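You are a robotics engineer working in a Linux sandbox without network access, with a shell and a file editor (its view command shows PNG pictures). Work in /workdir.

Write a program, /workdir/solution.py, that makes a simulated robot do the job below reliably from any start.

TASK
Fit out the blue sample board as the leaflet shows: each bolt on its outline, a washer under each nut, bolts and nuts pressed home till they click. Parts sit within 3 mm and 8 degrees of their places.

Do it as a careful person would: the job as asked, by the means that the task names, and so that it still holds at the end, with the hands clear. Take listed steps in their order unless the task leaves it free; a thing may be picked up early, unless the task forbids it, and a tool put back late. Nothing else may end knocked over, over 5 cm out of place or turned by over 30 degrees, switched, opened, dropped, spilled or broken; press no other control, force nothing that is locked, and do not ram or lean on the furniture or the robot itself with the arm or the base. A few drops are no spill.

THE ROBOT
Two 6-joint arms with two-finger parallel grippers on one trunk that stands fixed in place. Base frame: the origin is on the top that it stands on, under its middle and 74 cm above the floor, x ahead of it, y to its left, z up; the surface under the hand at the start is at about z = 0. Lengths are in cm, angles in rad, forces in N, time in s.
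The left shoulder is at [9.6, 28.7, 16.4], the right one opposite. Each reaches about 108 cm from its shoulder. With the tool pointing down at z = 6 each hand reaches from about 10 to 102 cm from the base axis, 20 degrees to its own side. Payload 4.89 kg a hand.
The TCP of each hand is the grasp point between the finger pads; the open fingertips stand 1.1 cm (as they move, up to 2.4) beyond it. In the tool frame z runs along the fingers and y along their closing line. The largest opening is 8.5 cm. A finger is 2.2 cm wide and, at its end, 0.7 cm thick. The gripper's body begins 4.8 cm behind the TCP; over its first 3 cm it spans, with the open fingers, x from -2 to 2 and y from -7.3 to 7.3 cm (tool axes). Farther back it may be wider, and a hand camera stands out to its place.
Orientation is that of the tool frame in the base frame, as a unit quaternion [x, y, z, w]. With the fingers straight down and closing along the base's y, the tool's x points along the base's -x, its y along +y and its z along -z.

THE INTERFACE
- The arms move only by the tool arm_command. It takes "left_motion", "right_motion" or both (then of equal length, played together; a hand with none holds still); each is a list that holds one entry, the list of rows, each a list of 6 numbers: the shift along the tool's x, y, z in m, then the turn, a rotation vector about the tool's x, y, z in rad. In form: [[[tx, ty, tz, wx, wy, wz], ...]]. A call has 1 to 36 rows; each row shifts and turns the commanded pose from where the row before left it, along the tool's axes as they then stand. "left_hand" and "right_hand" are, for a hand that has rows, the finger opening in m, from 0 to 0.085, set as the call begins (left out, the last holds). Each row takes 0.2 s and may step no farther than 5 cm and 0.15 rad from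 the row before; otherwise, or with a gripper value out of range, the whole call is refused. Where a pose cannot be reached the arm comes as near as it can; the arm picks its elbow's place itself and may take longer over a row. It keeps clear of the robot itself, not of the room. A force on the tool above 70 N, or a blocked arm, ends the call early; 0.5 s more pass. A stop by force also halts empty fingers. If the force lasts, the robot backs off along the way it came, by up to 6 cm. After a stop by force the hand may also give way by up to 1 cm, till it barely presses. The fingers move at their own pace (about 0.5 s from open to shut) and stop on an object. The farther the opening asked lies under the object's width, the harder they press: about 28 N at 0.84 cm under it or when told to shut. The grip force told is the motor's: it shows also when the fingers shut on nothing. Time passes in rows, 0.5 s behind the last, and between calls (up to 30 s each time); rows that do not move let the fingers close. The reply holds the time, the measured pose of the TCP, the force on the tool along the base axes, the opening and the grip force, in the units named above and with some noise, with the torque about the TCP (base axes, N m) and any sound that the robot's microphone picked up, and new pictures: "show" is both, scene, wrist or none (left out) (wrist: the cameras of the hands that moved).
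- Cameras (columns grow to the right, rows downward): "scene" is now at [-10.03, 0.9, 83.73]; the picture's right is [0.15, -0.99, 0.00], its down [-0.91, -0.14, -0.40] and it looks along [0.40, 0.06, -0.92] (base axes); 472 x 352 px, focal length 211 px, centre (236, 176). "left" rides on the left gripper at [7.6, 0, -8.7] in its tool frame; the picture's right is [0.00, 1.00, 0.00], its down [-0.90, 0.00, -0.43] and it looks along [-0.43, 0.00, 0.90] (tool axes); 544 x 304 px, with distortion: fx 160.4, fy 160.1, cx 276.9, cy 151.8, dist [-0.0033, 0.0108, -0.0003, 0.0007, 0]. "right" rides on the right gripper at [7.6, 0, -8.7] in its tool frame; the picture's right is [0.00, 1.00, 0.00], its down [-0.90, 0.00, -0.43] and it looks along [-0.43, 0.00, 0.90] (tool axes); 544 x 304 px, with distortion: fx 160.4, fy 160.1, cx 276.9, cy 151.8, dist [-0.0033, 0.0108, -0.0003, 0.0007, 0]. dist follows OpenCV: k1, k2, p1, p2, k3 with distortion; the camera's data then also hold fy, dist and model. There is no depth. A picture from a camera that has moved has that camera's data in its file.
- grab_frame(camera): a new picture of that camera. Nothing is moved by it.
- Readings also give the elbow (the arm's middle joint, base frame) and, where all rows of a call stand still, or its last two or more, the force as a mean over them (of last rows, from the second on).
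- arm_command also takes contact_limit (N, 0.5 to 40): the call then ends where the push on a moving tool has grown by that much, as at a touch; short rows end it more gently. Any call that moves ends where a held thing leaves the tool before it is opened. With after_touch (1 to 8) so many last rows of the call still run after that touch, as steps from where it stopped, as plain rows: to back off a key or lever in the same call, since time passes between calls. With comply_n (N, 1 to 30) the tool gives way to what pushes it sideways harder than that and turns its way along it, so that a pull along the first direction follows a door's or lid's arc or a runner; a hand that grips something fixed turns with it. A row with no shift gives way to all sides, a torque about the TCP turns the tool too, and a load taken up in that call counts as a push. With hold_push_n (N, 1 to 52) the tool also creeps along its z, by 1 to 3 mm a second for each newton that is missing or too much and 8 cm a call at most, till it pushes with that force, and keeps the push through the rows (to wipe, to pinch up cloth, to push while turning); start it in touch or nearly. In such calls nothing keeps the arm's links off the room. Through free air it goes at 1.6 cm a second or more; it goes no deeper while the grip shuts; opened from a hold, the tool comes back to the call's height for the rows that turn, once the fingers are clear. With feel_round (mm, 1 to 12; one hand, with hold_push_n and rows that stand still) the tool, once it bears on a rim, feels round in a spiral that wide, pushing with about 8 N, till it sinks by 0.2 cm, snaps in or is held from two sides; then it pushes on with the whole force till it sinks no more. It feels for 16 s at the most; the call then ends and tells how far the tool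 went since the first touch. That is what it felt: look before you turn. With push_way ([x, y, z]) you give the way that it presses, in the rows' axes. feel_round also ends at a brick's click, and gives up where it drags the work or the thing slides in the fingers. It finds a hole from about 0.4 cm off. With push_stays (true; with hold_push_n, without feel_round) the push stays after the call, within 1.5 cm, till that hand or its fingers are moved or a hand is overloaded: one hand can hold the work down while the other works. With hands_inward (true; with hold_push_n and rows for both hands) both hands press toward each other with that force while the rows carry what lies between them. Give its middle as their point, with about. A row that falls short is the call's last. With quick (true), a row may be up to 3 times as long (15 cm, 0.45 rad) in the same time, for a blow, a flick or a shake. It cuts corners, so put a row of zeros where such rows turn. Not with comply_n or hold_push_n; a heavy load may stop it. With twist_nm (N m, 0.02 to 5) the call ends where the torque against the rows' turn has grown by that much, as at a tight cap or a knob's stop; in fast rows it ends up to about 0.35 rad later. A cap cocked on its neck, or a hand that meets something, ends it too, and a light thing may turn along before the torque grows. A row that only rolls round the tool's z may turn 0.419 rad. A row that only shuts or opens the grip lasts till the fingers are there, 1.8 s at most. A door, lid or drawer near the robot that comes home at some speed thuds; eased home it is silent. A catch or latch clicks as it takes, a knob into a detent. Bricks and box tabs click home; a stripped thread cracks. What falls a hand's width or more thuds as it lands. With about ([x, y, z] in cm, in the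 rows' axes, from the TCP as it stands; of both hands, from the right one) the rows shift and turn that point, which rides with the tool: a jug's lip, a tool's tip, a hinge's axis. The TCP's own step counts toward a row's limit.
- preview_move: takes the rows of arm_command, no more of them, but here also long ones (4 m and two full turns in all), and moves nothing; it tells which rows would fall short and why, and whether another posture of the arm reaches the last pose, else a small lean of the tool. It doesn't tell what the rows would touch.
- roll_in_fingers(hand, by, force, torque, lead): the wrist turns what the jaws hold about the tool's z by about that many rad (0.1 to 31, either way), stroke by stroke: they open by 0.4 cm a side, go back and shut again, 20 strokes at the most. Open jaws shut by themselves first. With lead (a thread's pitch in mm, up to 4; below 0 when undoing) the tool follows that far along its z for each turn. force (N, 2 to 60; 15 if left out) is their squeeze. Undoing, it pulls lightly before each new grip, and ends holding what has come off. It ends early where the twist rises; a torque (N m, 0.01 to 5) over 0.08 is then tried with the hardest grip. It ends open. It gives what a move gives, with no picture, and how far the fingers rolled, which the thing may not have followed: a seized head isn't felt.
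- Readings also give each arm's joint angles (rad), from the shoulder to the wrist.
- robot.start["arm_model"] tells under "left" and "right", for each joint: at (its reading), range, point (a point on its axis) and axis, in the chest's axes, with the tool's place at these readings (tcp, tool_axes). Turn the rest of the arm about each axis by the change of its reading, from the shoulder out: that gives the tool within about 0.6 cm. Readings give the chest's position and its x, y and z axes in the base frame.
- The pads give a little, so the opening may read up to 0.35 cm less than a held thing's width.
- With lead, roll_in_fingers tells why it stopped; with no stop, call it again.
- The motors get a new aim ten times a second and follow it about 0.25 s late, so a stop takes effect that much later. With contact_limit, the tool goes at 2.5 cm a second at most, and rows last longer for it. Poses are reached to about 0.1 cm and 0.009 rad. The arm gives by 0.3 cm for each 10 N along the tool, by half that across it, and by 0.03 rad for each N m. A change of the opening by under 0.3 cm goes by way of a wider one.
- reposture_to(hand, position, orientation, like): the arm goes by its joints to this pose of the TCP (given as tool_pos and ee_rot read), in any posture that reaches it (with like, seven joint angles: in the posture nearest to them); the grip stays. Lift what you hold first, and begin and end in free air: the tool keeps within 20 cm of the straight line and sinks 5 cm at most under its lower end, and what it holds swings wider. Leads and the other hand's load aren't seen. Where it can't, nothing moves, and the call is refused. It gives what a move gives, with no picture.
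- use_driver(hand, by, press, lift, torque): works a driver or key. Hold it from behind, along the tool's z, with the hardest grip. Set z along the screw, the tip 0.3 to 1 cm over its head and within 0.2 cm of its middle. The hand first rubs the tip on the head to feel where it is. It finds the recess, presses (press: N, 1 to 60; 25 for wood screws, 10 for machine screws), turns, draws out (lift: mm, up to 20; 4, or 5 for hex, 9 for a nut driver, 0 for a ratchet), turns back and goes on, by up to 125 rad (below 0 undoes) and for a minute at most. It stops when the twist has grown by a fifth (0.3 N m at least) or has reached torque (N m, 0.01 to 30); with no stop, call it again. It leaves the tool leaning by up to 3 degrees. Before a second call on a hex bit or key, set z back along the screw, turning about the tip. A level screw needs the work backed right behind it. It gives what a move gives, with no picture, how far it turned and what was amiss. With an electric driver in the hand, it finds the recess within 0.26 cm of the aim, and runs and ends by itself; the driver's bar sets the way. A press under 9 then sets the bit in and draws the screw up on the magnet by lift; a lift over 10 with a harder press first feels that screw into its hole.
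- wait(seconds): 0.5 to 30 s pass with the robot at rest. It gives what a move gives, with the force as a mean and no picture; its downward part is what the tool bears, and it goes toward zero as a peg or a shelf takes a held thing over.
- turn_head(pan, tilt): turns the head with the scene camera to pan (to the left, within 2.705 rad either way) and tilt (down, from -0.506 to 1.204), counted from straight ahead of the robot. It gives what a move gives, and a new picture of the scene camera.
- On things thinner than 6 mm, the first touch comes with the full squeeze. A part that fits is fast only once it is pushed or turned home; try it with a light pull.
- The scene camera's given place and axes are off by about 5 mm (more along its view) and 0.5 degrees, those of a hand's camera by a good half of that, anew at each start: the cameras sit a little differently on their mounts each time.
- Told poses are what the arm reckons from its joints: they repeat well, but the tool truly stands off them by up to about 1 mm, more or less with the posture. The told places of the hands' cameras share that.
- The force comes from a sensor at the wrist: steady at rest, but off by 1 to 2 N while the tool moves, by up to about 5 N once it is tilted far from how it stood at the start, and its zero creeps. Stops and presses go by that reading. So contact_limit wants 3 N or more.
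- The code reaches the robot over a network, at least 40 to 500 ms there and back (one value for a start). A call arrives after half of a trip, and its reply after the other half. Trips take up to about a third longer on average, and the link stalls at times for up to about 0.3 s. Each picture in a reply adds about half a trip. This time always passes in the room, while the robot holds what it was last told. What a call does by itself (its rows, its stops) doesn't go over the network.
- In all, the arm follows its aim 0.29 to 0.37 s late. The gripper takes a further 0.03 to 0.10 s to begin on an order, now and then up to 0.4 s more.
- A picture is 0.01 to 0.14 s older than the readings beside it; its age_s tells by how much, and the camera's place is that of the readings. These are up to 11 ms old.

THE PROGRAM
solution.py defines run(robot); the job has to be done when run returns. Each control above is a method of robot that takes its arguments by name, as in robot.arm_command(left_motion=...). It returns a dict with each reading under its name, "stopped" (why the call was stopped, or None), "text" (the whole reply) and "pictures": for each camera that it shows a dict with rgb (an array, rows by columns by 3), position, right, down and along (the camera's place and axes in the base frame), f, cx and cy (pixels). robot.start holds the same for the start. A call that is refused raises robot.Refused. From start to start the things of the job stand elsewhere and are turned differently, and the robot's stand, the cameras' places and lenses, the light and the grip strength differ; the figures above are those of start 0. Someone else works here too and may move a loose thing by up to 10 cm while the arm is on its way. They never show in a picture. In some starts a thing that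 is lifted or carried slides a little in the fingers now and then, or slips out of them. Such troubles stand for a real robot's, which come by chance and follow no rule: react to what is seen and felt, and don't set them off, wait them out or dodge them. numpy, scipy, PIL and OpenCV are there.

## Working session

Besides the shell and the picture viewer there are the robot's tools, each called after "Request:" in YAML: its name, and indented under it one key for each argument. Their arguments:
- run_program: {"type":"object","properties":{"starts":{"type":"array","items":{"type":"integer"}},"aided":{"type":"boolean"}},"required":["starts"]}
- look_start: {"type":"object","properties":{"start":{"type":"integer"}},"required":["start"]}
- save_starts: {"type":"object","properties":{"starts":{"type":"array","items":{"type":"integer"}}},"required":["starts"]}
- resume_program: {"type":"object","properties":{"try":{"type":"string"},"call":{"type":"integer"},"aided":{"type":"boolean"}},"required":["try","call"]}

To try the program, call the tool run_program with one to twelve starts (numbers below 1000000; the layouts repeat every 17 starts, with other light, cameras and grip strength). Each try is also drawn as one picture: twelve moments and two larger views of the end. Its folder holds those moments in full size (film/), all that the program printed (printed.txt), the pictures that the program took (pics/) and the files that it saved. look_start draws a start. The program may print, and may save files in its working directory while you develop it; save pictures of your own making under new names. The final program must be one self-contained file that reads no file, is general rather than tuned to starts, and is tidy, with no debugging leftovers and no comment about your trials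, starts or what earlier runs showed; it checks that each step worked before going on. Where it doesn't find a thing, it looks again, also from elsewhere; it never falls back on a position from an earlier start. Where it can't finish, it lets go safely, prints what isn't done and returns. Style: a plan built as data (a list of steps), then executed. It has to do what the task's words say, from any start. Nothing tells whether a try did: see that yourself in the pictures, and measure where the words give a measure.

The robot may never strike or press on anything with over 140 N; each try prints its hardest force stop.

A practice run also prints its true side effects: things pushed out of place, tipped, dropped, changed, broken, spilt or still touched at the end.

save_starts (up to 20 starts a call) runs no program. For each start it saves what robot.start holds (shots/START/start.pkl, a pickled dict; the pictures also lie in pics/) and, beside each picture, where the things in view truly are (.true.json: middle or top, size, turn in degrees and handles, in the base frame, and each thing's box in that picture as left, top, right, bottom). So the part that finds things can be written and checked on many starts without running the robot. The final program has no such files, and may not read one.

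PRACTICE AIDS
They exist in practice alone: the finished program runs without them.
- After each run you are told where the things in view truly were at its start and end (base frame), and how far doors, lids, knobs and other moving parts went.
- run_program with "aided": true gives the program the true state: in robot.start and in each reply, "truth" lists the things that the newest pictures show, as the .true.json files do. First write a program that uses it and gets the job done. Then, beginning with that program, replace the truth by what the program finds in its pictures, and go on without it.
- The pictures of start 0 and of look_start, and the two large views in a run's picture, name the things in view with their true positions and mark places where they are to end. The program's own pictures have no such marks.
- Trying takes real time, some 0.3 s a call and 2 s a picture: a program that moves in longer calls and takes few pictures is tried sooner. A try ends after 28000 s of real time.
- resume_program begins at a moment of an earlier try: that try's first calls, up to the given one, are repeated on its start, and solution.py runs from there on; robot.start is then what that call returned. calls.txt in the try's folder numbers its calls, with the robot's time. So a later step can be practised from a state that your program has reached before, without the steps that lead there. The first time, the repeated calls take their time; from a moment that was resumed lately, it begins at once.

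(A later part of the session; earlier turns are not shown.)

```bash
cd /workdir && cat src/f_grasp*
```

```text
# ---------------------------------------------------------------- choosing a grasp

# hold is the part's frame in the tool's axes; slack is how far short of its frame the grasp still holds.
Grasp = namedtuple("Grasp", "frame opening hold slack cost")
CAMERA_BODY = grid([5, 10], [-2.5, 2.5], [-12, -7])
LEANS = (0, 0.2, -0.2, 0.4, -0.4, 0.6, -0.6)
ALL_ROUND = np.arange(12) * np.pi / 6
WASHER_FALL = 0.5


def clear_of_leaflet(frame, opening, leaflet):
    """Whether the hand keeps off the leaflet and whatever stands behind it."""
    points = placed(frame, np.vstack(hand_pieces(opening) + [CAMERA_BODY]))
    depth, across, z = ((points - at_height(leaflet, 0)) @ turned(leaflet[2])).T
    over_face = (z * LEAFLET_LEAN - depth * LEAFLET_HEIGHT) / np.hypot(LEAFLET_LEAN, LEAFLET_HEIGHT)
    gaps = np.minimum(np.maximum(over_face, np.abs(across) - LEAFLET_HALF_WIDTH), LEAFLET_DEPTH - depth)
    return bool(np.all(gaps > np.minimum(0.4 * z - 0.8, 1.2)))


def fixtures(fitted):
    """The board and what stands on it, as upright blocks in its axes: x, y, half length along each, and top."""
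    blocks = [(0, 0, *BOARD_HALF, 0)]
    for column, (size, x) in enumerate(zip(SIZES, COLUMN_X)):
        bolt, shank = Part("bolt", column), size.thread / 2
        peg = 0.55 * size.flats if Part("nut", column) in fitted else shank
        blocks.append((x, PEG_Y, peg, peg, size.washer_high + size.nut_high + 0.3))
        for clip in (size.head + 0.5, size.length - 1.2):
            blocks.append((x, HEAD_Y + clip, shank + 0.45, 0.45, bolt.seat[2] + shank))
        if bolt in fitted:
            blocks.append((x, bolt.seat[1], shank, size.length / 2, bolt.seat[2] + shank))
            blocks.append((x, HEAD_Y + size.head / 2, 0.55 * size.flats, size.head / 2, 2 * bolt.seat[2]))
    return np.array(blocks)


def intrusion(frame, opening, board, blocks):
    """How deep the fingers would stand in these blocks; below zero, how far they keep off."""
    x, side, up = grid(np.linspace(-1.1, 1.1, 5), [-1, 1], np.arange(0, 4.9, 0.3)).T
    back = np.interp(up, (0, 1.9, 3.6, 4.8), (0.7, 1.4, 1.5, 3.2))
    points = np.vstack([np.stack([x, side * (opening / 2 + out), fingertip(opening) - up], -1) for out in (0, back)])
    points = to_board(board, placed(frame, points))[:, None]
    inside = (blocks[:, 2:4] - np.abs(points[..., :2] - blocks[:, :2])).min(-1)
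    return np.minimum(inside, blocks[:, 4] - points[..., 2]).max()


def crowding(frame, opening, views, on_board):
    """The share of the room that the fingers need through which no view shows bare ground."""
    y, z = opening / 2, fingertip(opening)
    points = placed(frame, np.array([(x, side * (y + out), z - up) for x in (-1.2, 0, 1.2) for side in (-1, 1)
                                     for out, up in ((0.2, 0.2), (0.9, 0.2), (1.5, 1.8), (3.0, 4.5))]))
    return 1 - np.any([view.shows_ground(points, on_board) for view in views], 0).mean()


def likeness(grasp, other):
    """From 0 to 1, how surely this grasp meets whatever stopped the other."""
    apart = np.arccos(np.minimum(np.abs((grasp.frame[1] * other.frame[1]).sum(0)), 1))
    moved = norm((grasp.frame[0] - other.frame[0])[:2])
    return np.exp(-2 * apart[1] - apart[2] - 0.4 * moved - max(other.opening - grasp.opening, 0))


def renewed(grasp, others):
    """Of these grasps, the one most like that one."""
    def change(other):
        return norm(other.hold[0] - grasp.hold[0]) + 5 * norm(turn_between(other.frame[1], grasp.frame[1]))

    return min((other for other in others if other.opening == grasp.opening), key=change, default=grasp)


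def backed(frame, by):
    """The frame raised by so much, on a way square to the line that the fingers close along."""
    way = UP - frame[1][2, 1] * frame[1][:, 1]
    return frame[0] + by * way / way[2], frame[1]


def hold_at(along, beyond, turn, lean):
    """The frame, in the tool's axes, of a part whose point along its x lies so far beyond the TCP."""
    axes = pointing_down(turn, lean).T
    return beyond * UP - along * axes[:, 0], axes


def grasps(part, pose, floor):
    """Ways to take the part: as deep in the fingers as the floor under it, and later the board, allow."""
    size, (centre, axes) = part.size, frame_of(pose)
    rolls, shifts, clearance = (0,), (0,), 0.1
    if part.kind == "bolt":
        turns, deepest, least = (0, np.pi), min(part.seat[2] - 0.3, 1.1), 0.25
        # The shank's middle is free in the rest, and somewhat more of it between the board's clips.
        rolls, shifts = LEANS[:5], (0, size.head + 2.5 - size.length / 2, 0.3 * size.length - 1.55)
    elif part.kind == "washer":
        # Beside a washer that lies flat, the fingertips have to feel for the floor.
        turns, deepest, least, clearance = ALL_ROUND, part.height / 2 + WASHER_FALL, -0.15, -0.3
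    else:
        turns, deepest, least = np.arange(6) * np.pi / 3, 0.4 * part.height - 0.1, -0.05
    for turn, lean, roll, along, margin in product(turns, LEANS, rolls, shifts, (1.1, 0.5)):
        opening = part.width + margin
        tool = axes @ rotation([roll, 0, 0]) @ pointing_down(turn, lean)
        corner = 1.1 * abs(tool[2, 0]) + (opening / 2 + 0.7) * abs(tool[2, 1])
        depth = min((centre[2] - floor - clearance - corner) / -tool[2, 2],
                    (deepest - 1.1 * abs(np.sin(lean))) / np.cos(lean))
        slack = depth + 0.5 * abs(lean) - least
        if slack >= 0 and tool[2, 2] < -0.7:
            beyond = fingertip(part.width) - depth
            position = centre + along * axes[:, 0] - beyond * tool[:, 2]
            hold = hold_at(along, beyond, turn if part.kind == "bolt" else 0, lean)
            off_middle = (along != 0) * (2 if centre[2] > part.lying_z + 1 else 0.3)
            cost = 5 * abs(lean) + 5 * abs(tool[2, 1]) + off_middle - 0.6 * margin
            yield Grasp((position, tool), opening, hold, slack, cost)


def lying_handles(part, pose):
    """Where the fingertips get some hold of a bolt or nut that lies thus: point, yaw, width there, and cost."""
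    size, (centre, axes) = part.size, frame_of(pose)
    if part.kind == "nut":
        return [(centre - below * UP, yaw, size.corners, -1.5 * below)
                for below in (0.25 * part.height, 0) for yaw in np.arange(24) * np.pi / 12]
    spots = [(0, size.corners)] + [(along, size.thread) for along in np.arange(size.head + 1.3, size.length, 0.7)]
    return [(centre + (along - size.length / 2) * axes[:, 0] - 0.4 * UP, pose[3] + turn, width,
             0.4 * abs(along - 0.42 * size.length)) for along, width in spots for turn in (0, np.pi)]


def standing_handles(part, top, axis):
    """The same for a nut that stands or leans with its top here and its axis toward this yaw."""
    widths = part.size.corners * np.abs(np.cos(ALL_ROUND)) + part.height * np.abs(np.sin(ALL_ROUND))
    return [(top - below * UP, axis + turn, width, abs(np.sin(2 * turn)) - 1.5 * below)
            for below in (0.55 * part.width, 0.35 * part.width) for turn, width in zip(ALL_ROUND, widths)]


def clutches(handles):
    """Rough grasps on these handles: good for getting a part out of a corner, but not for setting it."""
    for (point, yaw, width, cost), lean, aside, margin in product(handles, LEANS[:5], (0, 0.5, -0.5), (1.6, 0.9, 0.3)):
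        axes = pointing_down(yaw, lean)
        frame = point - axes @ (aside, 0, fingertip(width)), axes
        yield Grasp(frame, width + margin, None, 0, cost + 3 * abs(lean) + abs(aside) - margin)


def drags(tops, views, on_board, yaws, tipping):
    """Frames with the shut fingertips on one of these points, each with a way to draw it and a cost: the more bare
    ground that way, the less. A nut that stands on its rim tips only under their very edge."""
    middle = tops.mean(0)
    for yaw in yaws:
        ground = placed((at_height(middle, BOARD_TOP * on_board), turned(yaw)), grid(range(2, 9), range(-4, 5), [0]))
        way, bare = turned(yaw)[:, 0], np.any([view.shows_ground(ground, on_board) for view in views], 0).mean()
        for top, turn, lean in product(tops, np.arange(4) * np.pi / 2, LEANS):
            axes = pointing_down(yaw + turn, lean)
            edge = -way @ axes * (1.0, 0.6, 0) * tipping
            frame = top - axes @ (-1.1 * np.sign(lean) or edge[0], edge[1], fingertip(0)), axes
            yield frame, way, 2 * abs(lean) + 0.5 * abs(np.sin(turn)) + 0.2 * norm(top - middle) - 10 * bare


def touches(part):
    """Holds in which the fingertips rest on top of the part."""
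    return [hold_at(0, fingertip(0) + part.height / 2 / np.cos(lean) + 1.1 * abs(np.tan(lean)), turn, lean)
            for lean in LEANS[:5] for turn in (0, np.pi)]


def seat_turns(part):
    """The turns about the upright in which the part may be set; at 0 and pi the fingers keep farthest off the bolts."""
    return (0,) if part.kind == "bolt" else np.arange(6) * np.pi / 3


def seat_frame(part, board, hold, turn):
    """Where the tool is when the part that it holds sits in its place."""
    axes = turned(board[3] + np.pi / 2 + turn) @ hold[1].T
    return from_board(board, part.seat) - axes @ hold[0], axes
```

```bash
cd /workdir && sed -n 1,360p src/g_job.py
```

```text
# ---------------------------------------------------------------- the job

TABLE = ((-6, 70), (-56, 69))
SUPPORTS = {"bolt": (0.0, 1.7), "washer": (0.0, 2.6), "nut": (0.0,)}
STRAY_SUPPORTS = (0.0, 1.2, BOARD_TOP, 2.8, 3.8)
STRAY_REACH = 12
LENIENCY = 0.13
BOLT_LEEWAY = 0.35
DRAG, MOST_DRAGS = 3.5, 5
# x, y, z, yaw and lean of the left hand as it surveys its side of the table
STATIONS = ((12, 14, 12, -2.8, 0), (27, 36, 16, 0, 0.4), (42, 50, 16, 0, 0.2), (44, 24, 16, 0, 0))

Sighting = namedtuple("Sighting", "score pose views")


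def square(middle, reach):
    return [(value - reach, value + reach) for value in middle[:2]]


class Job:
    def __init__(self, robot):
        self.link = Link(robot)
        self.arms = {side: Arm(self.link, side) for side in ("left", "right")}
        self.arm = None             # the arm at work; the other is parked
        self.board = None
        self.leaflet = None
        self.surveys = [[]]         # lists of views, each of one state of the table
        self.doubts = []            # (part, pose) where a part was sought in vain
        self.tried = {}             # part: the grasps that have failed since it was last moved
        self.strays = {}            # part: where it was lost, or last seen since
        self.dragged = {}           # part: from where and toward which yaw it has been dragged
        self.carried = None         # (part, a frame where it can be put down)
        self.fitted = []

    def use(self, arm):
        """Bring this arm over the table, and the other one out of its way."""
        if arm is not self.arm:
            if self.arm:
                self.arm.park()
            self.arm = arm
            arm.unpark()
        return arm

    def arms_for(self, *points):
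        return sorted(self.arms.values(), key=lambda arm: sum(map(arm.strain, points)) - (arm is self.arm))

    def allows(self, frame, opening):
        """A quick test of a frame against the arm's range and the leaflet."""
        _, reach, _, spin, _, _ = self.arm.polar((frame[0] - 20 * frame[1][:, 2], frame[1]))
        return 10 < reach < 90 and abs(spin) < 2.95 and clear_of_leaflet(frame, opening, self.leaflet)

    def look_from(self, frames):
        """Views from those of these frames that the hand can go to."""
        for frame in frames:
            if clear_of_leaflet(frame, self.arm.opening, self.leaflet) and self.arm.reaches(frame):
                self.arm.travel(frame)
                yield self.arm.look(self.board)

    # ------------------------------------------------------------ getting to know the table

    def look_over_table(self):
        for arm in self.arms.values():
            arm.park()
        self.arm = None
        for pan, tilt in ((0.0, 1.15), (0.25, 1.0), (-0.25, 1.0)):
            view = View(self.link.call("turn_head", pan=pan, tilt=tilt)["pictures"]["scene"])
            board = spot_board(view)
            if board is not None:
                self.board, self.leaflet = board, find_leaflet(view)
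                trace('   leaflet', self.leaflet, 'board', self.board)  #dev
                for arm in self.arms.values():
                    arm.fence = self.leaflet[0] - 5
                return
        raise Setback("the board is not in sight")

    def calibrate_camera(self, side):
        arm = self.use(self.arms[side])
        x, y = np.clip(self.board[0], 25, self.leaflet[0] - 8), self.board[1]
        views = list(self.look_from(arm.over((x, y + aside), TRAVEL_Z, spin)
                                    for aside, spin in ((5, -2.3), (-5, -0.8), (5, 0.8), (-5, 2.3))))
        result = calibrate(views) if len(views) > 2 else None
        if result is None:
            self.look_over_table()
            raise Setback("the views of the board don't agree")
        arm.mount, self.board = result
        self.surveys[-1] += views
        keep('mount', side, arm.mount)  #dev

    def survey(self, side):
        arm = self.use(self.arms[side])
        arm.grip(WIDE_OPEN)
        self.surveys[-1] += self.look_from((np.array([x, arm.sign * y, z], float), pointing_down(arm.sign * yaw, lean))
                                           for x, y, z, yaw, lean in STATIONS)

    def look_round(self, point):
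        arm = self.use(self.arms_for(point)[0])
        arm.grip(WIDE_OPEN)
        self.surveys.append(list(self.look_from(arm.freed(arm.over(point, TRAVEL_Z, spin)) for spin in (-2.1, 0, 2.1))))
        return self.surveys[-1]

    def find_board(self):
        """Bring the board's pose up to date: it is loose, and may have been moved."""
        board = track_board(self.arm.look(), self.board)
        if board is None:
            frames = (self.arm.freed(self.arm.over(self.board, SURVEY_Z, spin)) for spin in (0, 1.5, -1.5))
            guesses = ((view, spot_board(view)) for view in self.look_from(frames))
            found = (track_board(view, guess) for view, guess in guesses if guess is not None)
            board = next((board for board in found if board is not None), None)
        if board is None:
            raise Setback("the board is not in sight")
        self.board = board

    # ------------------------------------------------------------ finding a part

    def rivals(self, part):
        """The loose parts that might be taken for this one."""
        others = (Part(kind, column) for kind in SUPPORTS for column in range(len(SIZES)))
        return [other for other in others if other != part and other not in self.fitted
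                and (other.kind == "bolt") == (part.kind == "bolt")
                and abs(np.log(other.width / part.width)) < (0.3 if other.kind == part.kind else 0.2)]

    def may_lie_at(self, part, pose):
        if over_board(self.board, pose):
            taken = (from_board(self.board, other.seat) for other in self.fitted if other.column != part.column)
            return (part in self.strays and norm(pose[:2] - self.strays[part][:2]) < 2 * STRAY_REACH
                    and pose[2] > BOARD_TOP - 0.3 and all(norm(pose[:2] - seat[:2]) > 1.2 for seat in taken))
        depth, across, _ = (pose[:3] - self.leaflet) @ turned(self.leaflet[2])
        return (norm(pose[:2]) > 4.5 and all(norm(pose[:2] - arm.base) > 7.5 for arm in self.arms.values())
                and depth < (0.5 if abs(across) < LEAFLET_HALF_WIDTH - 0.5 else LEAFLET_DEPTH))

    def rival_score(self, part, pose, views):
        """How well the likeliest other part explains what shows at this pose, on this part's scale of scores."""
        scores = [0.0]
        for other in self.rivals(part):
            alike = other.kind == part.kind
            for support in (pose[2] - part.lying_z,) if alike else SUPPORTS[other.kind]:
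                start = slid(part, pose, views, other, support + other.lying_z) * (1, 1, 1, 1, alike)
                scores.append(settle(other, start, views)[0] + GOOD_FIT[part.kind] - GOOD_FIT[other.kind])
        return max(scores)

    def search(self, part, views, area, doubts=()):
        """The likeliest place of the part in these views. A place counts less where it is in doubt, where it suits
        another part better, or where steel lay already before the part strayed."""
        stray = part in self.strays
        poses = likely_poses(part, views, area, STRAY_SUPPORTS if stray else SUPPORTS[part.kind],
                             lambda pose: self.may_lie_at(part, pose), 12 if stray else 6)
        best, least = Sighting(-np.inf, None, views), GOOD_FIT[part.kind] - LENIENCY
        for fit, pose in sorted((settle(part, pose, views, stray) for pose in poses), key=lambda found: -found[0]):
            back = placed(frame_of(pose), spine(part))
            fallen_here = stray and steel_at(self.surveys[0], back).mean() < 0.6 * steel_at(views, back).mean()
            doubt = 0.2 * sum(other == part and norm(pose[:2] - spot[:2]) < 1.5 for other, spot in doubts)
            score = fit - 0.2 * (stray and not fallen_here)
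            if score > max(least, best.score + doubt) and (not stray or self.may_lie_at(part, pose)):
                trace(f'      candidate {fit:.2f} {score - doubt:.2f} rival {self.rival_score(part, pose, views):.2f}', pose, truth_error(part, pose))  #dev
                score -= (0.5 if fallen_here else 2) * max(self.rival_score(part, pose, views) - fit, 0)
                if score > max(least, best.score + doubt):
                    best = Sighting(score - doubt, pose, views)
        return best

    def find_upright(self, part, views):
        """The top of a stray nut or washer that stands on its rim, a new patch of steel amid bare ground, the yaw of
        its axis, and from 0 to 1 how clearly it shows."""
        xs, ys = (np.arange(low, high, 0.2) for low, high in square(self.strays[part], STRAY_REACH))
        feet = grid(xs, ys, [0])
        feet[:, 2] = self.floor_under(feet)
        tops = feet + 0.9 * part.width * UP

        def blurred(values, width):
            return cv2.GaussianBlur(values.astype(np.float32).reshape(len(xs), -1), (0, 0), width / 0.2).ravel()

        new = blurred(steel_at(views, tops), 0.16 * part.width) - 3 * blurred(steel_at(self.surveys[0], tops), 0.6)
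        new *= blurred(np.any([view.shows_ground(feet, feet[:, 2] > 0) for view in views], 0), part.width / 2) > 0.3
        for other in self.fitted:
            new *= footprint(other, (to_board(self.board, tops) - other.seat) @ turned(np.pi / 2)) > 0.7
        top = tops[new.argmax()]
        trace(f'      upright {new.max():.2f}', top, truth_error(part, np.append(top, (0, 0))))  #dev
        offsets = (tops - top) @ (1, 1j, 0)
        stretch = (steel_at(views, tops) * (np.abs(offsets) < 0.8 * part.width) * offsets) ** 2
        return top, np.angle(-stretch.sum()) / 2, new.max() * self.may_lie_at(part, top)

    def drag(self, part, tops, views, yaws=ALL_ROUND, tipping=False):
        """Set the shut fingertips on one of these points of a part, and draw it toward bare ground: that frees it
        from an edge, or tips it over where it stands on its rim. Tells whether that could be done."""
        middle, earlier = tops.mean(0), self.dragged.setdefault(part, [])
        if len(earlier) >= MOST_DRAGS:
            return False
        in_vain = [yaw for start, yaw in earlier if norm(start - middle) < 1]
        yaws = [yaw for yaw in yaws if all(abs(wrap(yaw - other)) > 1.2 for other in in_vain)] or yaws
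        arm, blocks = self.use(self.arms_for(tops[0])[0]), fixtures(self.fitted)
        arm.grip(0.0)
        options = drags(tops, views, over_board(self.board, middle), yaws, tipping)
        free = ((frame, way) for frame, way, _ in sorted(options, key=lambda option: option[2])
                if all(self.allows(end, 0) and intrusion(end, 0, self.board, blocks) < -0.1
                       for end in (frame, (frame[0] + DRAG * way, frame[1]))))
        frame, way = next((option for option in islice(free, 20) if arm.reaches(option[0])), (None, None))
        if frame is None:
            return False
        arm.travel(raised(frame, 2))
        unloaded = arm.force
        touched = arm.lower(raised(frame, -0.6))
        if touched:
            self.press(unloaded, self.link.clicks, 0)
        trace('      drag', part, arm.polar(frame), way, arm.position - frame[0], arm.force - unloaded)  #dev
        bearing = arm.bearing_down(8) if touched and part.kind == "bolt" else {}
        arm.shift(DRAG * way, step=0.4, contact_limit=15, **bearing)
        trace('      dragged', arm.position - frame[0], arm.force - unloaded)  #dev
        self.strays[part] = middle + DRAG * way
        earlier.append((middle, np.arctan2(way[1], way[0])))
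        self.tried.pop(part, None)
        arm.back_off()
        return True

    def bare_spot(self, views):
        """An upright frame, level with the hand and near it, over a point of the table with bare ground all round."""
        def merit(spot):
            ground = spot + grid(range(-6, 7), range(-6, 7), [0])
            bare = np.any([view.shows_ground(ground, False) for view in views + self.surveys[-1]], 0).mean()
            return 100 * bare - norm(spot - self.arm.position) - self.arm.strain(spot)

        spots = grid(np.arange(16, self.arm.fence - 2, 2), range(-34, 35, 2), [0])
        return self.arm.over(max(spots, key=merit), self.arm.position[2])

    def lift_out(self, part, place, handles, views):
        """Take a part however it lies, and put it down on the open table. Tells whether that could be tried."""
        arm = self.use(self.arms_for(place)[0])
        grasp = self.choose_grasp(part, clutches(handles), place, views)
        if grasp is None:
            return False
        self.tried.setdefault(part, []).append(grasp)
        arm.grip(grasp.opening)
        arm.travel(raised(grasp.frame, part.size.flats))
        arm.lower(grasp.frame)
        arm.move(opening=0.0, rest=5)
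        trace('      clutch', part, round(grasp.opening, 1), arm.opening, arm.position - grasp.frame[0])  #dev
        if self.holds(part):
            self.carried = part, self.bare_spot(views)
            del self.tried[part]
        self.recover()
        return True

    def make_room(self, part, sighting):
        """Get a part out of a corner, if it is surely there. Tells whether that could be tried."""
        score, pose, views = sighting
        if score < GOOD_FIT[part.kind]:
            return False
        if part.kind != "washer" and over_board(self.board, pose) and len(self.tried.get(part, ())) < 4:
            if self.lift_out(part, pose, lying_handles(part, pose), views):
                return True
        return self.drag(part, placed(frame_of(pose), spine(part)[::3]), views)

    def lay_flat(self, part, top, axis, views):
        """Have a go at a part that stands on its rim; on the board a nut has no room to be tipped over."""
        if part.kind == "washer":
            return self.drag(part, top[None], views)
        yaws = axis + grid([0, np.pi], LEANS[:3]).sum(1)
        tipped = not over_board(self.board, top) and self.drag(part, top[None], views, yaws, tipping=True)
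        return tipped or self.lift_out(part, top, standing_handles(part, top, axis), views)

    def search_round(self, part, clarity):
        """Sightings round the place where the part was lost. Till one is good, whatever shows this clearly to stand
        on its rim there is laid flat."""
        for tips_left in (2, 1, 0) if part in self.strays else ():
            views = self.look_round(self.strays[part])
            keep('stray', part, self.strays[part], len(views), self.board, [tuple(p) for p in self.fitted], self.leaflet)  #dev
            yield self.search(part, views, square(self.strays[part], STRAY_REACH), self.doubts)
            if part.kind == "bolt" or not tips_left:
                return
            top, axis, shows = self.find_upright(part, views)
            if shows < clarity or not self.lay_flat(part, top, axis, views):
                return

    def sightings(self, part):
        """What shows of the part round the place where it was lost, in the surveys at hand, and in new ones."""
        yield from self.search_round(part, 0.45)
        for views in self.surveys[:1] + self.surveys[:0:-1][:2]:
            yield self.search(part, views, TABLE, self.doubts)
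        self.surveys.append([])
        for arm in self.arms_for():
            self.survey(arm.side)
            yield self.search(part, self.surveys[-1], TABLE, self.doubts)
        if part.kind != "bolt":
            yield from self.search_round(part, 0.25)

    def fell_in_place(self, part):
        """Whether this is a washer that was lost over its own peg and lies round it."""
        ring = from_board(self.board, part.seat + spine(part))
        return (part.kind == "washer" and part in self.strays and norm((ring.mean(0) - self.strays[part])[:2]) < 3
                and np.mean([steel_at([view], ring) for view in self.look_round(self.strays[part])]) > 0.48)

    def locate(self, part):
        """Where the part seems to be. Once it has been lost or missed, a weak sighting is the last resort."""
        wary = part in self.strays or any(other == part for other, _ in self.doubts)
        found = []
        for sighting in self.sightings(part):
            if sighting.pose is not None:
                found.append(sighting)
                if not wary or sighting.score > GOOD_FIT[part.kind]:
                    break
        if not found:
            raise Setback("it is not in sight")
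        return max(found, key=lambda sighting: sighting.score)

    def forget(self, part, pose):
        """Strike the part from the surveys at a place that it has left."""
        rim = placed(frame_of(pose), outline(part)[0])
        for views in self.surveys:
            for view in views:
                view.erase(np.vstack([rim, rim - 0.7 * part.height * UP]))

    def note_missing(self, part, pose, views):
        """Doubt a place where these views fail to show the part. If they show bare ground there, it has been moved:
        strike it from the surveys, and tell so."""
        self.doubts.append((part, pose))
        rim = placed(frame_of(pose), outline(part)[0])
        gone = any(view.shows_ground(rim, over_board(self.board, pose)).mean() > 0.7 for view in views)
        if gone:
            self.forget(part, pose)
        return gone

    def approach(self, part, pose, grasp):
        """Bring the hand over the place where the part was seen, and look for it closely from two sides."""
        position, axes = hover(grasp.frame)
        asides = ((-4, 6, 0), (-4, -6, 0), (0, 0, 0), (-6, 0, 0), (5, 0, 0))
        frames = ((at_height(position + axes @ aside, TRAVEL_Z), axes) for aside in asides)
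        views = list(islice(self.look_from(frames), 2))
        keep('close', part, pose, len(views), self.board, [tuple(p) for p in self.fitted], self.leaflet)  #dev
        found = self.search(part, views, square(pose, 2))
        if found.score < GOOD_FIT[part.kind]:
            found = max(found, self.search(part, views, square(pose, 15), self.doubts), key=lambda other: other.score)
        if found.pose is None or norm((found.pose - pose)[:2]) > (2.5 if found.score > GOOD_FIT[part.kind] else 1):
            if self.note_missing(part, pose, views) and found.pose is None:
                self.look_round(pose)
        if found.pose is None:
            raise Setback("it isn't where it was seen")
        if part in self.strays and found.score > GOOD_FIT[part.kind]:
            self.strays[part] = found.pose[:3]
        return found

    # ------------------------------------------------------------ taking a part

    def floor_under(self, points):
        return BOARD_TOP * over_board(self.board, points)

    def choose_grasp(self, part, options, place, views):
        """The best of these grasps with which the arm at work can both take the part and set it; None if none."""
        arm, floor, blocks = self.arm, self.floor_under(place), fixtures(self.fitted)
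        near = norm(arm.position[:2] - place[:2]) < 12
        if floor:
            blocks = blocks[1:]

        def fouling(grasp):
            closed = intrusion(grasp.frame, min(part.width, grasp.opening), self.board, blocks)
            return max(intrusion(*grasp[:2], self.board, blocks), closed - 0.2 * (part.kind != "bolt"))

        def cost(grasp):
            turning = norm(turn_between(arm.axes, grasp.frame[1])) if near else abs(arm.polar(grasp.frame)[3])
            repeats = sum(likeness(grasp, other) for other in self.tried.get(part, ()))
            by_post = ramp(norm(placed(grasp.frame, CAMERA_IN_TOOL)[0, :2]), 14, 6)
            return (grasp.cost + 0.2 * turning + 5 * repeats + by_post + 4 * ramp(fouling(grasp), -0.25, 0.1)
                    + 4 * crowding(*grasp[:2], views, floor > 0))
```

```bash
cd /workdir && sed -n 360,700p src/g_job.py
```

```text
                    + 4 * crowding(*grasp[:2], views, floor > 0))

        free = (grasp for grasp in options if self.allows(*grasp[:2]) and fouling(grasp) < 0.1)
        out_of_reach = []
        for grasp in sorted(free, key=cost):
            if not any(np.allclose(grasp.frame[1], axes) for axes in out_of_reach):
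                if arm.reaches(grasp.frame) and (grasp.hold is None or self.choose_setting(part, [grasp.hold])):
                    trace('      grasp', arm.side, round(cost(grasp), 2), arm.polar(grasp.frame), round(grasp.opening, 2), grasp.hold and grasp.hold[0], len(out_of_reach), round(intrusion(*grasp[:2], self.board, blocks), 2))  #dev
                    return grasp
                out_of_reach.append(grasp.frame[1])
        return None

    def find_grasp(self, part):
        """A close sighting of the part, and a grasp for the arm then at work. A part that leaves the fingers no
        room, or has escaped them twice, is first drawn into the open."""
        sighting, close = self.locate(part), False
        for _ in range(8):
            pose = sighting.pose
            for arm in self.arms_for() if close else self.arms_for(pose, from_board(self.board, part.seat)):
                self.use(arm).grip(part.width + 1.7)
                grasp = self.choose_grasp(part, grasps(part, pose, self.floor_under(pose)), pose, sighting.views)
                if grasp:
                    break
            loose = part in self.strays or pose[2] < part.lying_z + 0.7
            if grasp is None or close and loose and len(self.tried.get(part, ())) > 1:
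                if not close:
                    sighting = self.search(part, self.look_round(pose), square(pose, 2))
                if self.make_room(part, sighting):
                    self.forget(part, pose)
                    sighting, close = self.locate(part), False
                    continue
            if grasp is None:
                self.doubts.append((part, pose))
                break
            if close:
                return sighting, grasp
            sighting = self.approach(part, pose, grasp)
            close = norm(sighting.pose[:2] - pose[:2]) < 2.5
        raise Setback("neither hand has room to take it")

    def pick(self, part):
        """Take the part; gives its frame in the tool's axes."""
        sighting, grasp = self.find_grasp(part)
        arm = self.arm
        self.tried.setdefault(part, []).append(grasp)
        standoff = part.height + 1.5
        arm.travel(backed(grasp.frame, standoff))
        view = arm.look(self.board)
        keep('pick', part, sighting.pose, len(sighting.views) + 1)  #dev
        _, pose = fit_part(part, sighting.pose, sighting.views + [view], 0.4 * np.array(SPREADS[part.kind]))
        score, _ = fit_part(part, pose, [view], (0.03, 0.03, 0, 0, 0))
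        trace(f'      exact {score:.2f}', pose, truth_error(part, pose))  #dev
        if score < 0.6 * GOOD_FIT[part.kind]:
            if self.note_missing(part, sighting.pose, [view]):
                del self.tried[part]
                self.look_round(pose)
            raise Setback("it isn't under the hand")
        if score < GOOD_FIT[part.kind]:
            self.doubts.append((part, pose))
        grasp = renewed(grasp, grasps(part, pose, self.floor_under(pose)))
        hold = self.close_on(part, grasp, standoff - 0.6)
        keep('grip', part, hold)  #dev
        if not self.spans(part):
            if part in self.strays or any(self.spans(other) for other in self.rivals(part)):
                self.doubts.append((part, pose))
            raise Setback(f"the fingers closed to {arm.opening} cm")
        self.carried = part, self.bare_spot(sighting.views) if part in self.strays else arm.frame
        del self.tried[part]
        self.doubts = [doubt for doubt in self.doubts if doubt[0] != part]
        self.forget(part, pose)
        if part.kind != "washer" and over_board(self.board, pose) and score < GOOD_FIT[part.kind]:
            raise Setback("it may sit askew in the fingers")
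        return hold

    def close_on(self, part, grasp, standoff):
        """Go down round the part and shut the fingers; gives the hold that results."""
        arm = self.arm
        arm.grip(grasp.opening)
        arm.home_in(backed(grasp.frame, standoff), contact_limit=5)
        touched = arm.lower(grasp.frame, 4.5)
        miss = arm.position - grasp.frame[0]
        if miss[2] > grasp.slack + 0.1 or norm(miss[:2]) > 0.4 + 0.4 * miss[2]:
            raise Setback("the fingers don't get down beside it")
        hold = grasp.hold[0] - miss @ arm.axes * (1, 0, 1), grasp.hold[1]
        if touched and part.height < 0.3:
            self.pinch(part, hold)
        else:
            arm.move(opening=part.width - 1.0, rest=5)
        trace('      grip', arm.opening, 'miss', miss, 'F', arm.force, touched)  #dev
        return hold

    def pinch(self, part, hold):
        """Lift a thin washer off its floor with hardly any squeeze: with more, the rounded fingertips ride over it."""
        arm, floor = self.arm, raised(self.arm.frame, -0.3)
        for squeeze in (0.08, 0.12, 0.04) * 2:
            arm.grip(part.width + 0.5)
            arm.lower(floor)
            arm.grip(part.width - squeeze)
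            arm.shift(2.5 * UP, step=0.5)
            trace('      pinched', arm.opening)  #dev
            if steel_at([arm.look()], placed(arm.frame, placed(hold, spine(part)))).mean() > 0.5:
                return
        raise Setback("it stayed behind")

    def spans(self, part):
        """Whether the fingers have closed on something of just this part's width."""
        return -0.05 * part.width - 0.07 < self.arm.opening - part.width < 0.08

    def holds(self, part):
        return self.arm.opening > min(part.width - 0.4, self.arm.asked_opening + 0.6)

    # ------------------------------------------------------------ setting a part

    def choose_setting(self, part, holds):
        """The easiest of these holds, with a turn on the board, in which the arm reaches the part's place."""
        def cost(setting):
            _, _, _, spin, lean, _ = self.arm.polar(seat_frame(part, self.board, *setting))
            return abs(spin) + 5 * abs(np.sin(setting[1])) + 40 * abs(lean)

        for setting in sorted(product(holds, seat_turns(part)), key=cost):
            frame = seat_frame(part, self.board, *setting)
            if self.allows(frame, part.width + 1) and self.arm.reaches(frame):
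                return setting
        return None

    def line_up(self, part, setting, offset):
        """Come down, watching the board, to this offset in its axes from the part's place; gives the tool's frame
        at that place."""
        def aim():
            position, axes = seat_frame(part, self.board, *setting)
            return position + turned(self.board[3]) @ offset, axes

        for _ in range(3):
            self.arm.travel(hover(aim()))
            self.find_board()
            self.arm.travel(raised(aim(), 0.4))
            self.find_board()
            if norm(self.arm.position - aim()[0]) < 0.8:
                self.arm.home_in(aim())
                return seat_frame(part, self.board, *setting)
        raise Setback("the board doesn't stay in sight")

    def feel_for_clip(self, entry, unloaded):
        """Lower a bolt into the mouth of its clips, then slide it along till its head touches the first of them."""
        arm, onward = self.arm, turned(self.board[3])[:, 1]
        for frame in (entry, raised(entry, -0.5)):
            if arm.lower(frame, 5):
                arm.lower(frame, 5)
            for step in (BOLT_LEEWAY - 0.1, 0.12, 0.12, 0.12, 0.12, 0.12):
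                arm.shift(step * onward, rest=2)
                push = (unloaded - arm.force) @ onward
                trace('      slide', round((arm.position - entry[0]) @ onward - BOLT_LEEWAY, 2), round(arm.position[2] - entry[0][2], 2), round(push, 1))  #dev
                if push > 3:
                    arm.shift(-(push / STIFFNESS[0] + 0.1) * onward, rest=1)
                    return
        raise Setback("its head doesn't meet the clip")

    def press(self, unloaded, clicks, most):
        """Push down step by step, giving way sideways, till the push has grown to the most; tells whether a
        further click came before that."""
        arm = self.arm
        for _ in range(20):
            load = arm.force - unloaded
            trace('      press', arm.position, load, self.link.clicks - clicks)  #dev
            if self.link.clicks > clicks or load[2] > most:
                break
            arm.shift(np.append(np.clip(0.7 * load[:2] / STIFFNESS[:2], -0.1, 0.1), -0.15), rest=2)
        clicked = self.link.clicks > clicks
        arm.shift(0.7 * (arm.force - unloaded - 6 * UP) / STIFFNESS, rest=2)
        trace('      eased', arm.force - unloaded, self.link.clicks - clicks)  #dev
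        return clicked

    def place(self, part, hold):
        """Set the part that the hand holds in its place, and let go of it."""
        arm, size, setting = self.arm, part.size, self.choose_setting(part, [hold])
        if setting is None:
            raise Setback("its place is out of reach")
        entry = (0, -BOLT_LEEWAY, size.thread) if part.kind == "bolt" else (0, 0, size.washer_high + size.nut_high)
        seat = self.line_up(part, setting, entry + 0.9 * UP)
        keep('over', part, hold, self.board)  #dev
        trace('      over', truth_seat(part), 'F', arm.force)  #dev
        if not self.holds(part):
            raise Setback("it has left the fingers")
        arm.move(rest=2)
        unloaded, clicks = arm.force, self.link.clicks
        if part.kind == "bolt":
            self.feel_for_clip((at_height(arm.position, seat[0][2] + 0.65 * size.thread), seat[1]), unloaded)
            seat = at_height(arm.position, seat[0][2]), seat[1]
        arm.lower(raised(seat, -0.2))
        trace('      in', arm.position - seat[0], 'F', arm.force - unloaded)  #dev
        down = seat[0][2] + (WASHER_FALL + 0.45 if part.kind == "washer" else 0.6)
        if part.kind != "bolt" and arm.position[2] > down:
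            arm.move(rest=3, feel_round=5, **arm.bearing_down(8))
            trace('      felt', arm.position - seat[0], 'F', arm.force - unloaded)  #dev
        if part.kind != "washer" and self.holds(part):
            self.press(unloaded, clicks, 20)
        if self.link.clicks <= clicks and not (self.holds(part) and arm.position[2] < down):
            raise Setback("it didn't go home")
        arm.grip(part.width + 0.7)
        self.note_fitted(part)
        arm.travel(hover(arm.frame))
        arm.look()  #dev
        keep('done', part, self.board)  #dev
        trace('      done', self.link.clicks - clicks, truth_seat(part))  #dev
        if part.kind != "washer" and self.link.clicks <= clicks:
            self.press_home(part)

    def note_fitted(self, part):
        self.carried = None
        self.strays.pop(part, None)
        self.fitted.append(part)

    def press_home(self, part):
        """Press a part in its place with the fingertips: a bolt on its shank, a nut on both sides of its peg."""
        for arm in self.arms_for(from_board(self.board, part.seat)):
            self.use(arm).grip(0.0 if part.kind == "bolt" else part.size.thread)
            setting = self.choose_setting(part, touches(part))
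            if setting:
                break
        else:
            raise Setback(f"neither hand reaches the {part}")
        seat = self.line_up(part, setting, 1.2 * UP)
        unloaded, clicks = arm.force, self.link.clicks
        arm.lower(raised(seat, -0.2))
        trace('      touch', part, arm.position - seat[0], 'F', arm.force - unloaded)  #dev
        if not self.press(unloaded, clicks, 10) and abs(arm.position[2] - seat[0][2]) > 0.35:
            self.fitted.remove(part)
            self.strays[part] = arm.position
            raise Setback(f"the {part} has left its place")
        arm.travel(hover(arm.frame))
        trace('      repressed', self.link.clicks - clicks, truth_seat(part))  #dev

    def fit(self, part):
        if part.kind == "nut" and Part("washer", part.column) not in self.fitted:
            raise Setback("its washer is missing")
        if self.fell_in_place(part):
            self.note_fitted(part)
        if part not in self.fitted:
            self.place(part, self.pick(part))

    def unclicked(self):
        return sum(part.kind != "washer" for part in self.fitted) - self.link.clicks

    def count_clicks(self):
        """Press the bolts and nuts once more for as long as one of them is loose; fit again any that has strayed."""
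        for part in list(self.fitted):
            if part.kind != "washer" and self.unclicked() > 0:
                self.press_home(part)
        for part in list(self.strays):
            self.fit(part)
        trace('      clicks', self.link.clicks, 'short', self.unclicked())  #dev
        if self.unclicked() > 0:
            raise Setback(f"{self.unclicked()} of them didn't")

    def stand_clear(self):
        arm = self.arm
        arm.travel(arm.freed(arm.over(self.board, 25)))
        arm.grip(WIDE_OPEN)
        arm.look()  #dev
        trace('      END', *(f'\n           END {part} {truth_seat(part)}' for part in self.fitted))  #dev

    def recover(self):
        """Put down what the hand holds, in the place meant for that if it can be done, and back off."""
        arm = self.arm
        if arm is None:
            return
        if self.carried:
            part, refuge = self.carried
            arm.move(rest=3)
            with suppress(Setback):
                if self.holds(part):
                    arm.back_off()
                if self.holds(part):
                    arm.travel(raised(refuge, 1.5))
            if self.holds(part):
                arm.lower((at_height(arm.position, 2), arm.axes), 5)
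            self.carried, self.strays[part] = None, arm.position
            trace('      LOST', part, arm.position, arm.opening)  #dev
        arm.grip(arm.opening + 0.6)
        arm.back_off()


# ---------------------------------------------------------------- the plan

Step = namedtuple("Step", "stage title action arguments", defaults=[()])


def fitting(kind):
    parts = [Part(kind, column) for column in reversed(range(len(SIZES)))]
    return [Step(kind, f"fit the {part}", Job.fit, (part,)) for part in parts]


PLAN = [
    Step("overview", "look over the table", Job.look_over_table),
    Step("survey", "calibrate the right camera", Job.calibrate_camera, ("right",)),
    Step("survey", "survey the right side", Job.survey, ("right",)),
    Step("survey", "calibrate the left camera", Job.calibrate_camera, ("left",)),
    Step("survey", "survey the left side", Job.survey, ("left",)),
    *fitting("bolt"),
    Step("bolt", "see that all bolts have clicked", Job.count_clicks),
    *fitting("washer"),
    *fitting("nut"),
    Step("check", "see that all bolts and nuts have clicked", Job.count_clicks),
    Step("end", "move the hands clear", Job.stand_clear),
]
VITAL_STAGES = ("overview", "survey")
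ATTEMPTS, PASSES = 5, 2


def attempt(job, step):
    """Try a step a few times; tells whether it worked."""
    trace(step.title)  #dev
    for _ in range(ATTEMPTS):
        try:
            step.action(job, *step.arguments)
            return True
        except Setback as setback:
            print(f"{step.title}: {setback}")
            with suppress(Setback):
                job.recover()
    return False


def run(robot):
    """Work through the plan stage by stage; a step that fails gets another turn at the end of its stage."""
    job, undone = Job(robot), []
    for _, steps in groupby(PLAN, key=lambda step: step.stage):
        pending = list(steps)
        if not any(step.stage in VITAL_STAGES for step in undone):
            for _ in range(PASSES):
                pending = [step for step in pending if not attempt(job, step)]
        undone += pending
    for step in undone:
        print(f"Not done: {step.title}")
    if not undone:
        print("The board is fitted out.")
```

```bash
cd /workdir && cat dev/where.py; python3 dev/where.py 031_start131 leaflet | head -30; cat dev/x10.py; cat dev/ed.py; ls
```

```text
# RUN name-part: the true places of a thing through a run
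exec(open('/workdir/dev/load.py').read())
last=None
for tag,x in readlog('/workdir/runs/'+sys.argv[1]):
    if tag=='call':
        for t in x[3].get('truth') or []:
            if t['name'].endswith(sys.argv[2]) and (last is None or norm(np.subtract(t['centre'],last))>.3 or '-a' in sys.argv): print(x[0],t['centre'],t['yaw'],t['tilt'],t.get('box',''),end=' | '); last=t['centre']
print()
1 [54.7, -1.4, 13.3] -94.0 0  | 7 [53.5, -1.6, 13.3] -95.0 0  | 
def run(robot):
    job = Job(robot); job.look_over_table()
    cases = [(2, (20.2, 51.4, 3.05)), (3, (21.2, 43.6, 0.3)), (3, (21.2, 43.6, 1.5)), (4, (22, 45.4, 2.02)), (4, (21.9, 40.7, 1.29)), (1, (20, 36, 0.5)), (1, (20, 36, 2.0)), (3, (16, 30, 1.0)), (2, (20.2, 51.4, 1.5)), (0, (20.2, 51.4, 3.05)), (2, (17, 55, 1.0))]
    for side in ('left', 'right'):
        arm = job.use(job.arms[side]); arm.travel(arm.over((30, 25), 12))
        for col, (x, y, yaw) in cases:
            part = Part('bolt', col); pose = np.array([x, y, part.lying_z, yaw, 0.06])
            trace('CASE', side, part, pose[[0, 1, 3]], 'strain', round(arm.strain(pose), 1))
            job.choose_grasp(part, grasps(part, pose, 0), pose, [])
def sub(name,*pairs):
    import glob
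    p=glob.glob(f'/workdir/src/{name}_*.py')[0] if len(name)==1 else name; s=open(p).read()
    for a,b in zip(pairs[::2],pairs[1::2]):
        if isinstance(a,tuple):
            i=s.index(a[0]); j=s.index(a[1],i) if a[1] else len(s); s=s[:i]+b+s[j:]
        else:
            assert s.count(a)==1,(s.count(a),a); s=s.replace(a,b)
    open(p,'w').write(s)
dev
pics
runs
shots
solution.py
src
start0
v
```

```bash
cd /workdir && python3 dev/calls.py 031_start131 1-8 | cut -c1-400; cat dev/load.py; cat dev/calls.py; ls runs | tail -40 | tr '\n' ' '
```

```text
--
1 l 5 [20.02  2.53 -9.79] {} p [37.97, 28.67, 41.91] F [0.4, -0.3, 0.3] T [0.05, 0.06, 0.01] o 8.53 0.0 
2 l 34 [-45.12 109.82  -0.11] {} p [-32.27, 67.3, 42.27] F [-0.4, -0.1, 0.2] T [0.0, -0.04, 0.01] o 8.53 0.1 
3 r 7 [ 22.68  -6.74 -16.57] {} p [37.99, -28.61, 41.99] F [0.4, -0.2, -0.6] T [0.03, 0.06, 0.0] o 8.53 0.0 
4 r 34 [ -45.2  -109.91   -0.03] {} p [-32.25, -67.36, 42.41] F [0.2, 0.3, 0.0] T [-0.02, 0.03, 0.0] o 8.53 0.1 
5 r 1 [0 0 0] {'pan': 0.0, 'tilt': 1.15} p [-32.23, -67.38, 42.41] F [0.1, 0.3, 0.2] T [-0.04, 0.01, 0.0] o 8.53 0.0 
6 l 33 [  53.71 -104.07    0.68] {} p [37.91, 28.52, 41.92] F [0.1, -0.6, 0.5] T [0.08, 0.04, 0.01] o 8.53 0.1 
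7 l 8 [ 7.54 -4.15 29.95] {} p [30.18, 24.84, 11.93] F [-0.5, -0.9, 0.5] T [0.13, -0.07, 0.02] o 8.53 0.0 
import glob,pickle,sys,time,re
def trace(*a):
    if VERBOSE: print(*a)
VERBOSE=True
for f in sorted(glob.glob('/workdir/src/[a-y]_*.py')): exec(compile(open(f).read(),f,'exec'))
np.set_printoptions(suppress=True,linewidth=200,precision=3,legacy='1.25')
NAMES=['ten','twelve','sixteen','twenty','twenty-four']
def mkview(d,h=None,mount=np.zeros(6),board=None):
    if h is None: h=[k for k in d['pictures'] if k!='scene'][0]
    if h=='scene': return View(d['pictures'][h])
    return View(d['pictures'][h],(np.array(d[h+'_tool_pos']),Rotation.from_quat(d[h+'_ee_rot']).as_matrix()),d[h+'_opening'],mount,board)
def tname(p): return f'size {NAMES[p.column]} {p.kind}'
def keep(*a): pass
def readlog(run):
    f=open(run+'/log.pkl','rb'); out=[]
    while True:
        try: out.append(pickle.load(f))
        except Exception: return out
def events(run):
    """yield (tag,args,pics,truth,mounts,n): pics = list of (reply, side) so far"""
    pics=[]; T={}; M={'left':np.zeros(6),'right':np.zeros(6)}; n=0
    for tag,x in readlog(run):
        if tag=='call':
            n,d=x[0],x[3]
            for t in d.get('truth') or []: T[t['name']]=t
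            for h in d.get('pictures',{}):
                if h!='scene': d['n']=n; pics.append((d,h))
        elif tag=='mount': M[x[0]]=x[1]
        else: yield tag,x,[(d,h,M[h]) for d,h in pics],dict(T),n
def tile(v,pts,size=200,pad=8,tint=False,text=''):
    px=v.project(pts); c=(px.max(0)+px.min(0))/2; r=np.ptp(px,axis=0).max()*.5+pad; k=size/2/r
    A=np.array([[-k,0,size/2+k*c[0]],[0,-k,size/2+k*c[1]]])
    im=cv2.warpAffine(v.rgb,A,(size,size),flags=cv2.INTER_CUBIC).clip(0,255).astype(np.uint8)[...,::-1].copy()
    if tint: im=cv2.applyColorMap(np.clip((cv2.warpAffine(v.layers,A,(size,size))[...,0]+.1)/.7*255,0,255).astype(np.uint8),cv2.COLORMAP_JET)
    for q in -(px-c)*k+size/2: cv2.circle(im,tuple(q.round().astype(int)),1,(0,0,0) if tint else (0,0,255),-1)
    cv2.putText(im,text,(3,12),0,.45,(0,255,255),1)
    return im
def sheet(ims,cols):
    while len(ims)%cols: ims.append(ims[0]*0)
    cv2.imwrite('/workdir/v/a.png',np.vstack([np.hstack(ims[i:i+cols]) for i in range(0,len(ims),cols)]))
def truth_error(*a): return ''
exec(open('/workdir/dev/load.py').read())
run=glob.glob(f'/workdir/runs/{sys.argv[1]}')[0]; L=readlog(run)
for rng in sys.argv[2:]:
  a,b=map(int,rng.split('-')); print('--')
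  for tag,x in L:
    if tag=='call' and a<=x[0]<=b and x[1]!='preview_move':
        n,name,kw,d=x; h='left' if 'left_motion' in kw else 'right'; rows=np.array(kw.get(h+'_motion',[[[0]*6]])[0])
        ex=[l[:90] for l in d['text'].split('\n') if l.startswith(('heard','stopped','the ')) or 'reach' in l]
        print(n,h[0],len(rows),np.round(rows.sum(0)[:3]*100,2),{k.replace(h+'_','')[:5]:(round(v,4) if isinstance(v,float) else v) for k,v in kw.items() if 'motion' not in k and v!='none' and k!='push_way'},'p',d[h+'_tool_pos'],'F',d[h+'_force'],'T',d[h+'_wrist_torque'],'o',d[h+'_opening'],d[h+'_grasp_force'],[e.replace('the force on the tool changed by as much as was asked','touch')[:60] for e in ex] or '')
024_start1 024_start10 024_start11 024_start12 024_start15 024_start16 024_start2 024_start5 024_start6 024_start7 025_start120 025_start121 025_start122 025_start123 025_start124 025_start125 026_start121 026_start123 026_start126 026_start127 026_start128 026_start129 027_start121 027_start127 027_start130 027_start131 027_start132 027_start133 028_start121 028_start130 028_start131 028_start132 028_start134 028_start135 029_start131 029_start135 029_start136 029_start137 030_start131 031_start131 
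```

```bash
cd /workdir && for r in $(ls runs | grep -E '^0(20|21|23|28|29)_'); do echo -n "$r: "; python3 dev/where.py $r leaflet | cut -c1-200; done
```

```text
020_start69: 1 [61.4, 13.0, 13.3] -90.0 0  | 
020_start70: 8 [56.4, 3.0, 13.3] -90.0 0  | 
020_start71: 1 [61.4, 3.0, 13.3] -90.0 0  | 
020_start72: 9 [61.3, -6.1, 13.3] -90.0 0  | 
020_start73: 1 [60.1, 0.4, 13.3] -94.0 0  | 
020_start74: 1 [61.4, 13.0, 13.3] -90.0 0  | 
020_start75: 1 [60.5, 7.9, 13.3] -90.0 0  | 
020_start76: 1 [59.9, -1.2, 13.3] -92.0 0  | 
020_start77: 1 [61.4, 3.0, 13.3] -90.0 0  | 
020_start79: 9 [61.4, 3.0, 13.3] -90.0 0  | 
020_start81: 1 [61.4, 3.0, 13.3] -90.0 0  | 
020_start83: 1 [57.2, 17.5, 13.3] -89.0 0  | 
021_start76: 1 [59.9, -1.2, 13.3] -92.0 0  | 
021_start79: 9 [61.4, 3.0, 13.3] -90.0 0  | 
021_start84: 8 [53.6, -0.4, 13.3] -86.0 0  | 
021_start85: 1 [56.7, 8.7, 13.3] -90.0 0  | 
021_start86: 1 [61.4, 13.0, 13.3] -90.0 0  | 
021_start87: 9 [56.4, 3.0, 13.3] -90.0 0  | 
021_start88: 1 [61.4, 3.0, 13.3] -90.0 0  | 
021_start89: 8 [61.3, -6.1, 13.3] -90.0 0  | 
021_start93: 1 [59.9, -1.2, 13.3] -92.0 0  | 
021_start95: 1 [58.4, -8.1, 13.3] -92.0 0  | 
021_start97: 1 [54.7, -1.4, 13.3] -94.0 0  | 774 [55.3, -1.2, 13.3] -93.0 0  | 1161 [55.6, -1.2, 13.3] -92.0 0  | 
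021_start99: 9 [56.4, -2.0, 13.3] -90.0 0  | 
023_start100: 1 [57.2, 17.5, 13.3] -89.0 0  | 
023_start101: 8 [53.6, -0.4, 13.3] -86.0 0  | 
023_start102: 1 [56.7, 8.7, 13.3] -90.0 0  | 
023_start103: 1 [61.4, 13.0, 13.3] -90.0 0  | 
023_start104: 2 [56.4, 3.0, 13.3] -90.0 0  | 
023_start114: 1 [54.7, -1.4, 13.3] -94.0 0  | 
023_start90: 1 [60.1, 0.4, 13.3] -94.0 0  | 
023_start91: 1 [61.4, 13.0, 13.3] -90.0 0  | 
023_start92: 8 [60.5, 7.9, 13.3] -90.0 0  | 
023_start94: 9 [61.4, 3.0, 13.3] -90.0 0  | 
023_start96: 1 [61.4, 3.0, 13.3] -90.0 0  | 
023_start98: 9 [61.4, 3.0, 13.3] -90.0 0  | 
028_start121: 9 [56.4, 3.0, 13.3] -90.0 0  | 
028_start130: 1 [61.4, 3.0, 13.3] -90.0 0  | 
028_start131: 1 [54.7, -1.4, 13.3] -94.0 0  | 8 [53.5, -1.7, 13.3] -96.0 0  | 
028_start132: 12 [61.4, 3.0, 13.3] -90.0 0  | 
028_start134: 1 [57.2, 17.5, 13.3] -89.0 0  | 
028_start135: 1 [53.6, -0.5, 13.3] -86.0 0  | 
029_start131: 1 [54.7, -1.4, 13.3] -94.0 0  | 8 [53.4, -1.6, 13.3] -95.0 0  | 
029_start135: 1 [53.6, -0.5, 13.3] -86.0 0  | 
029_start136: 1 [56.7, 8.7, 13.3] -90.0 0  | 
029_start137: 1 [61.4, 13.0, 13.3] -90.0 0  | 
```

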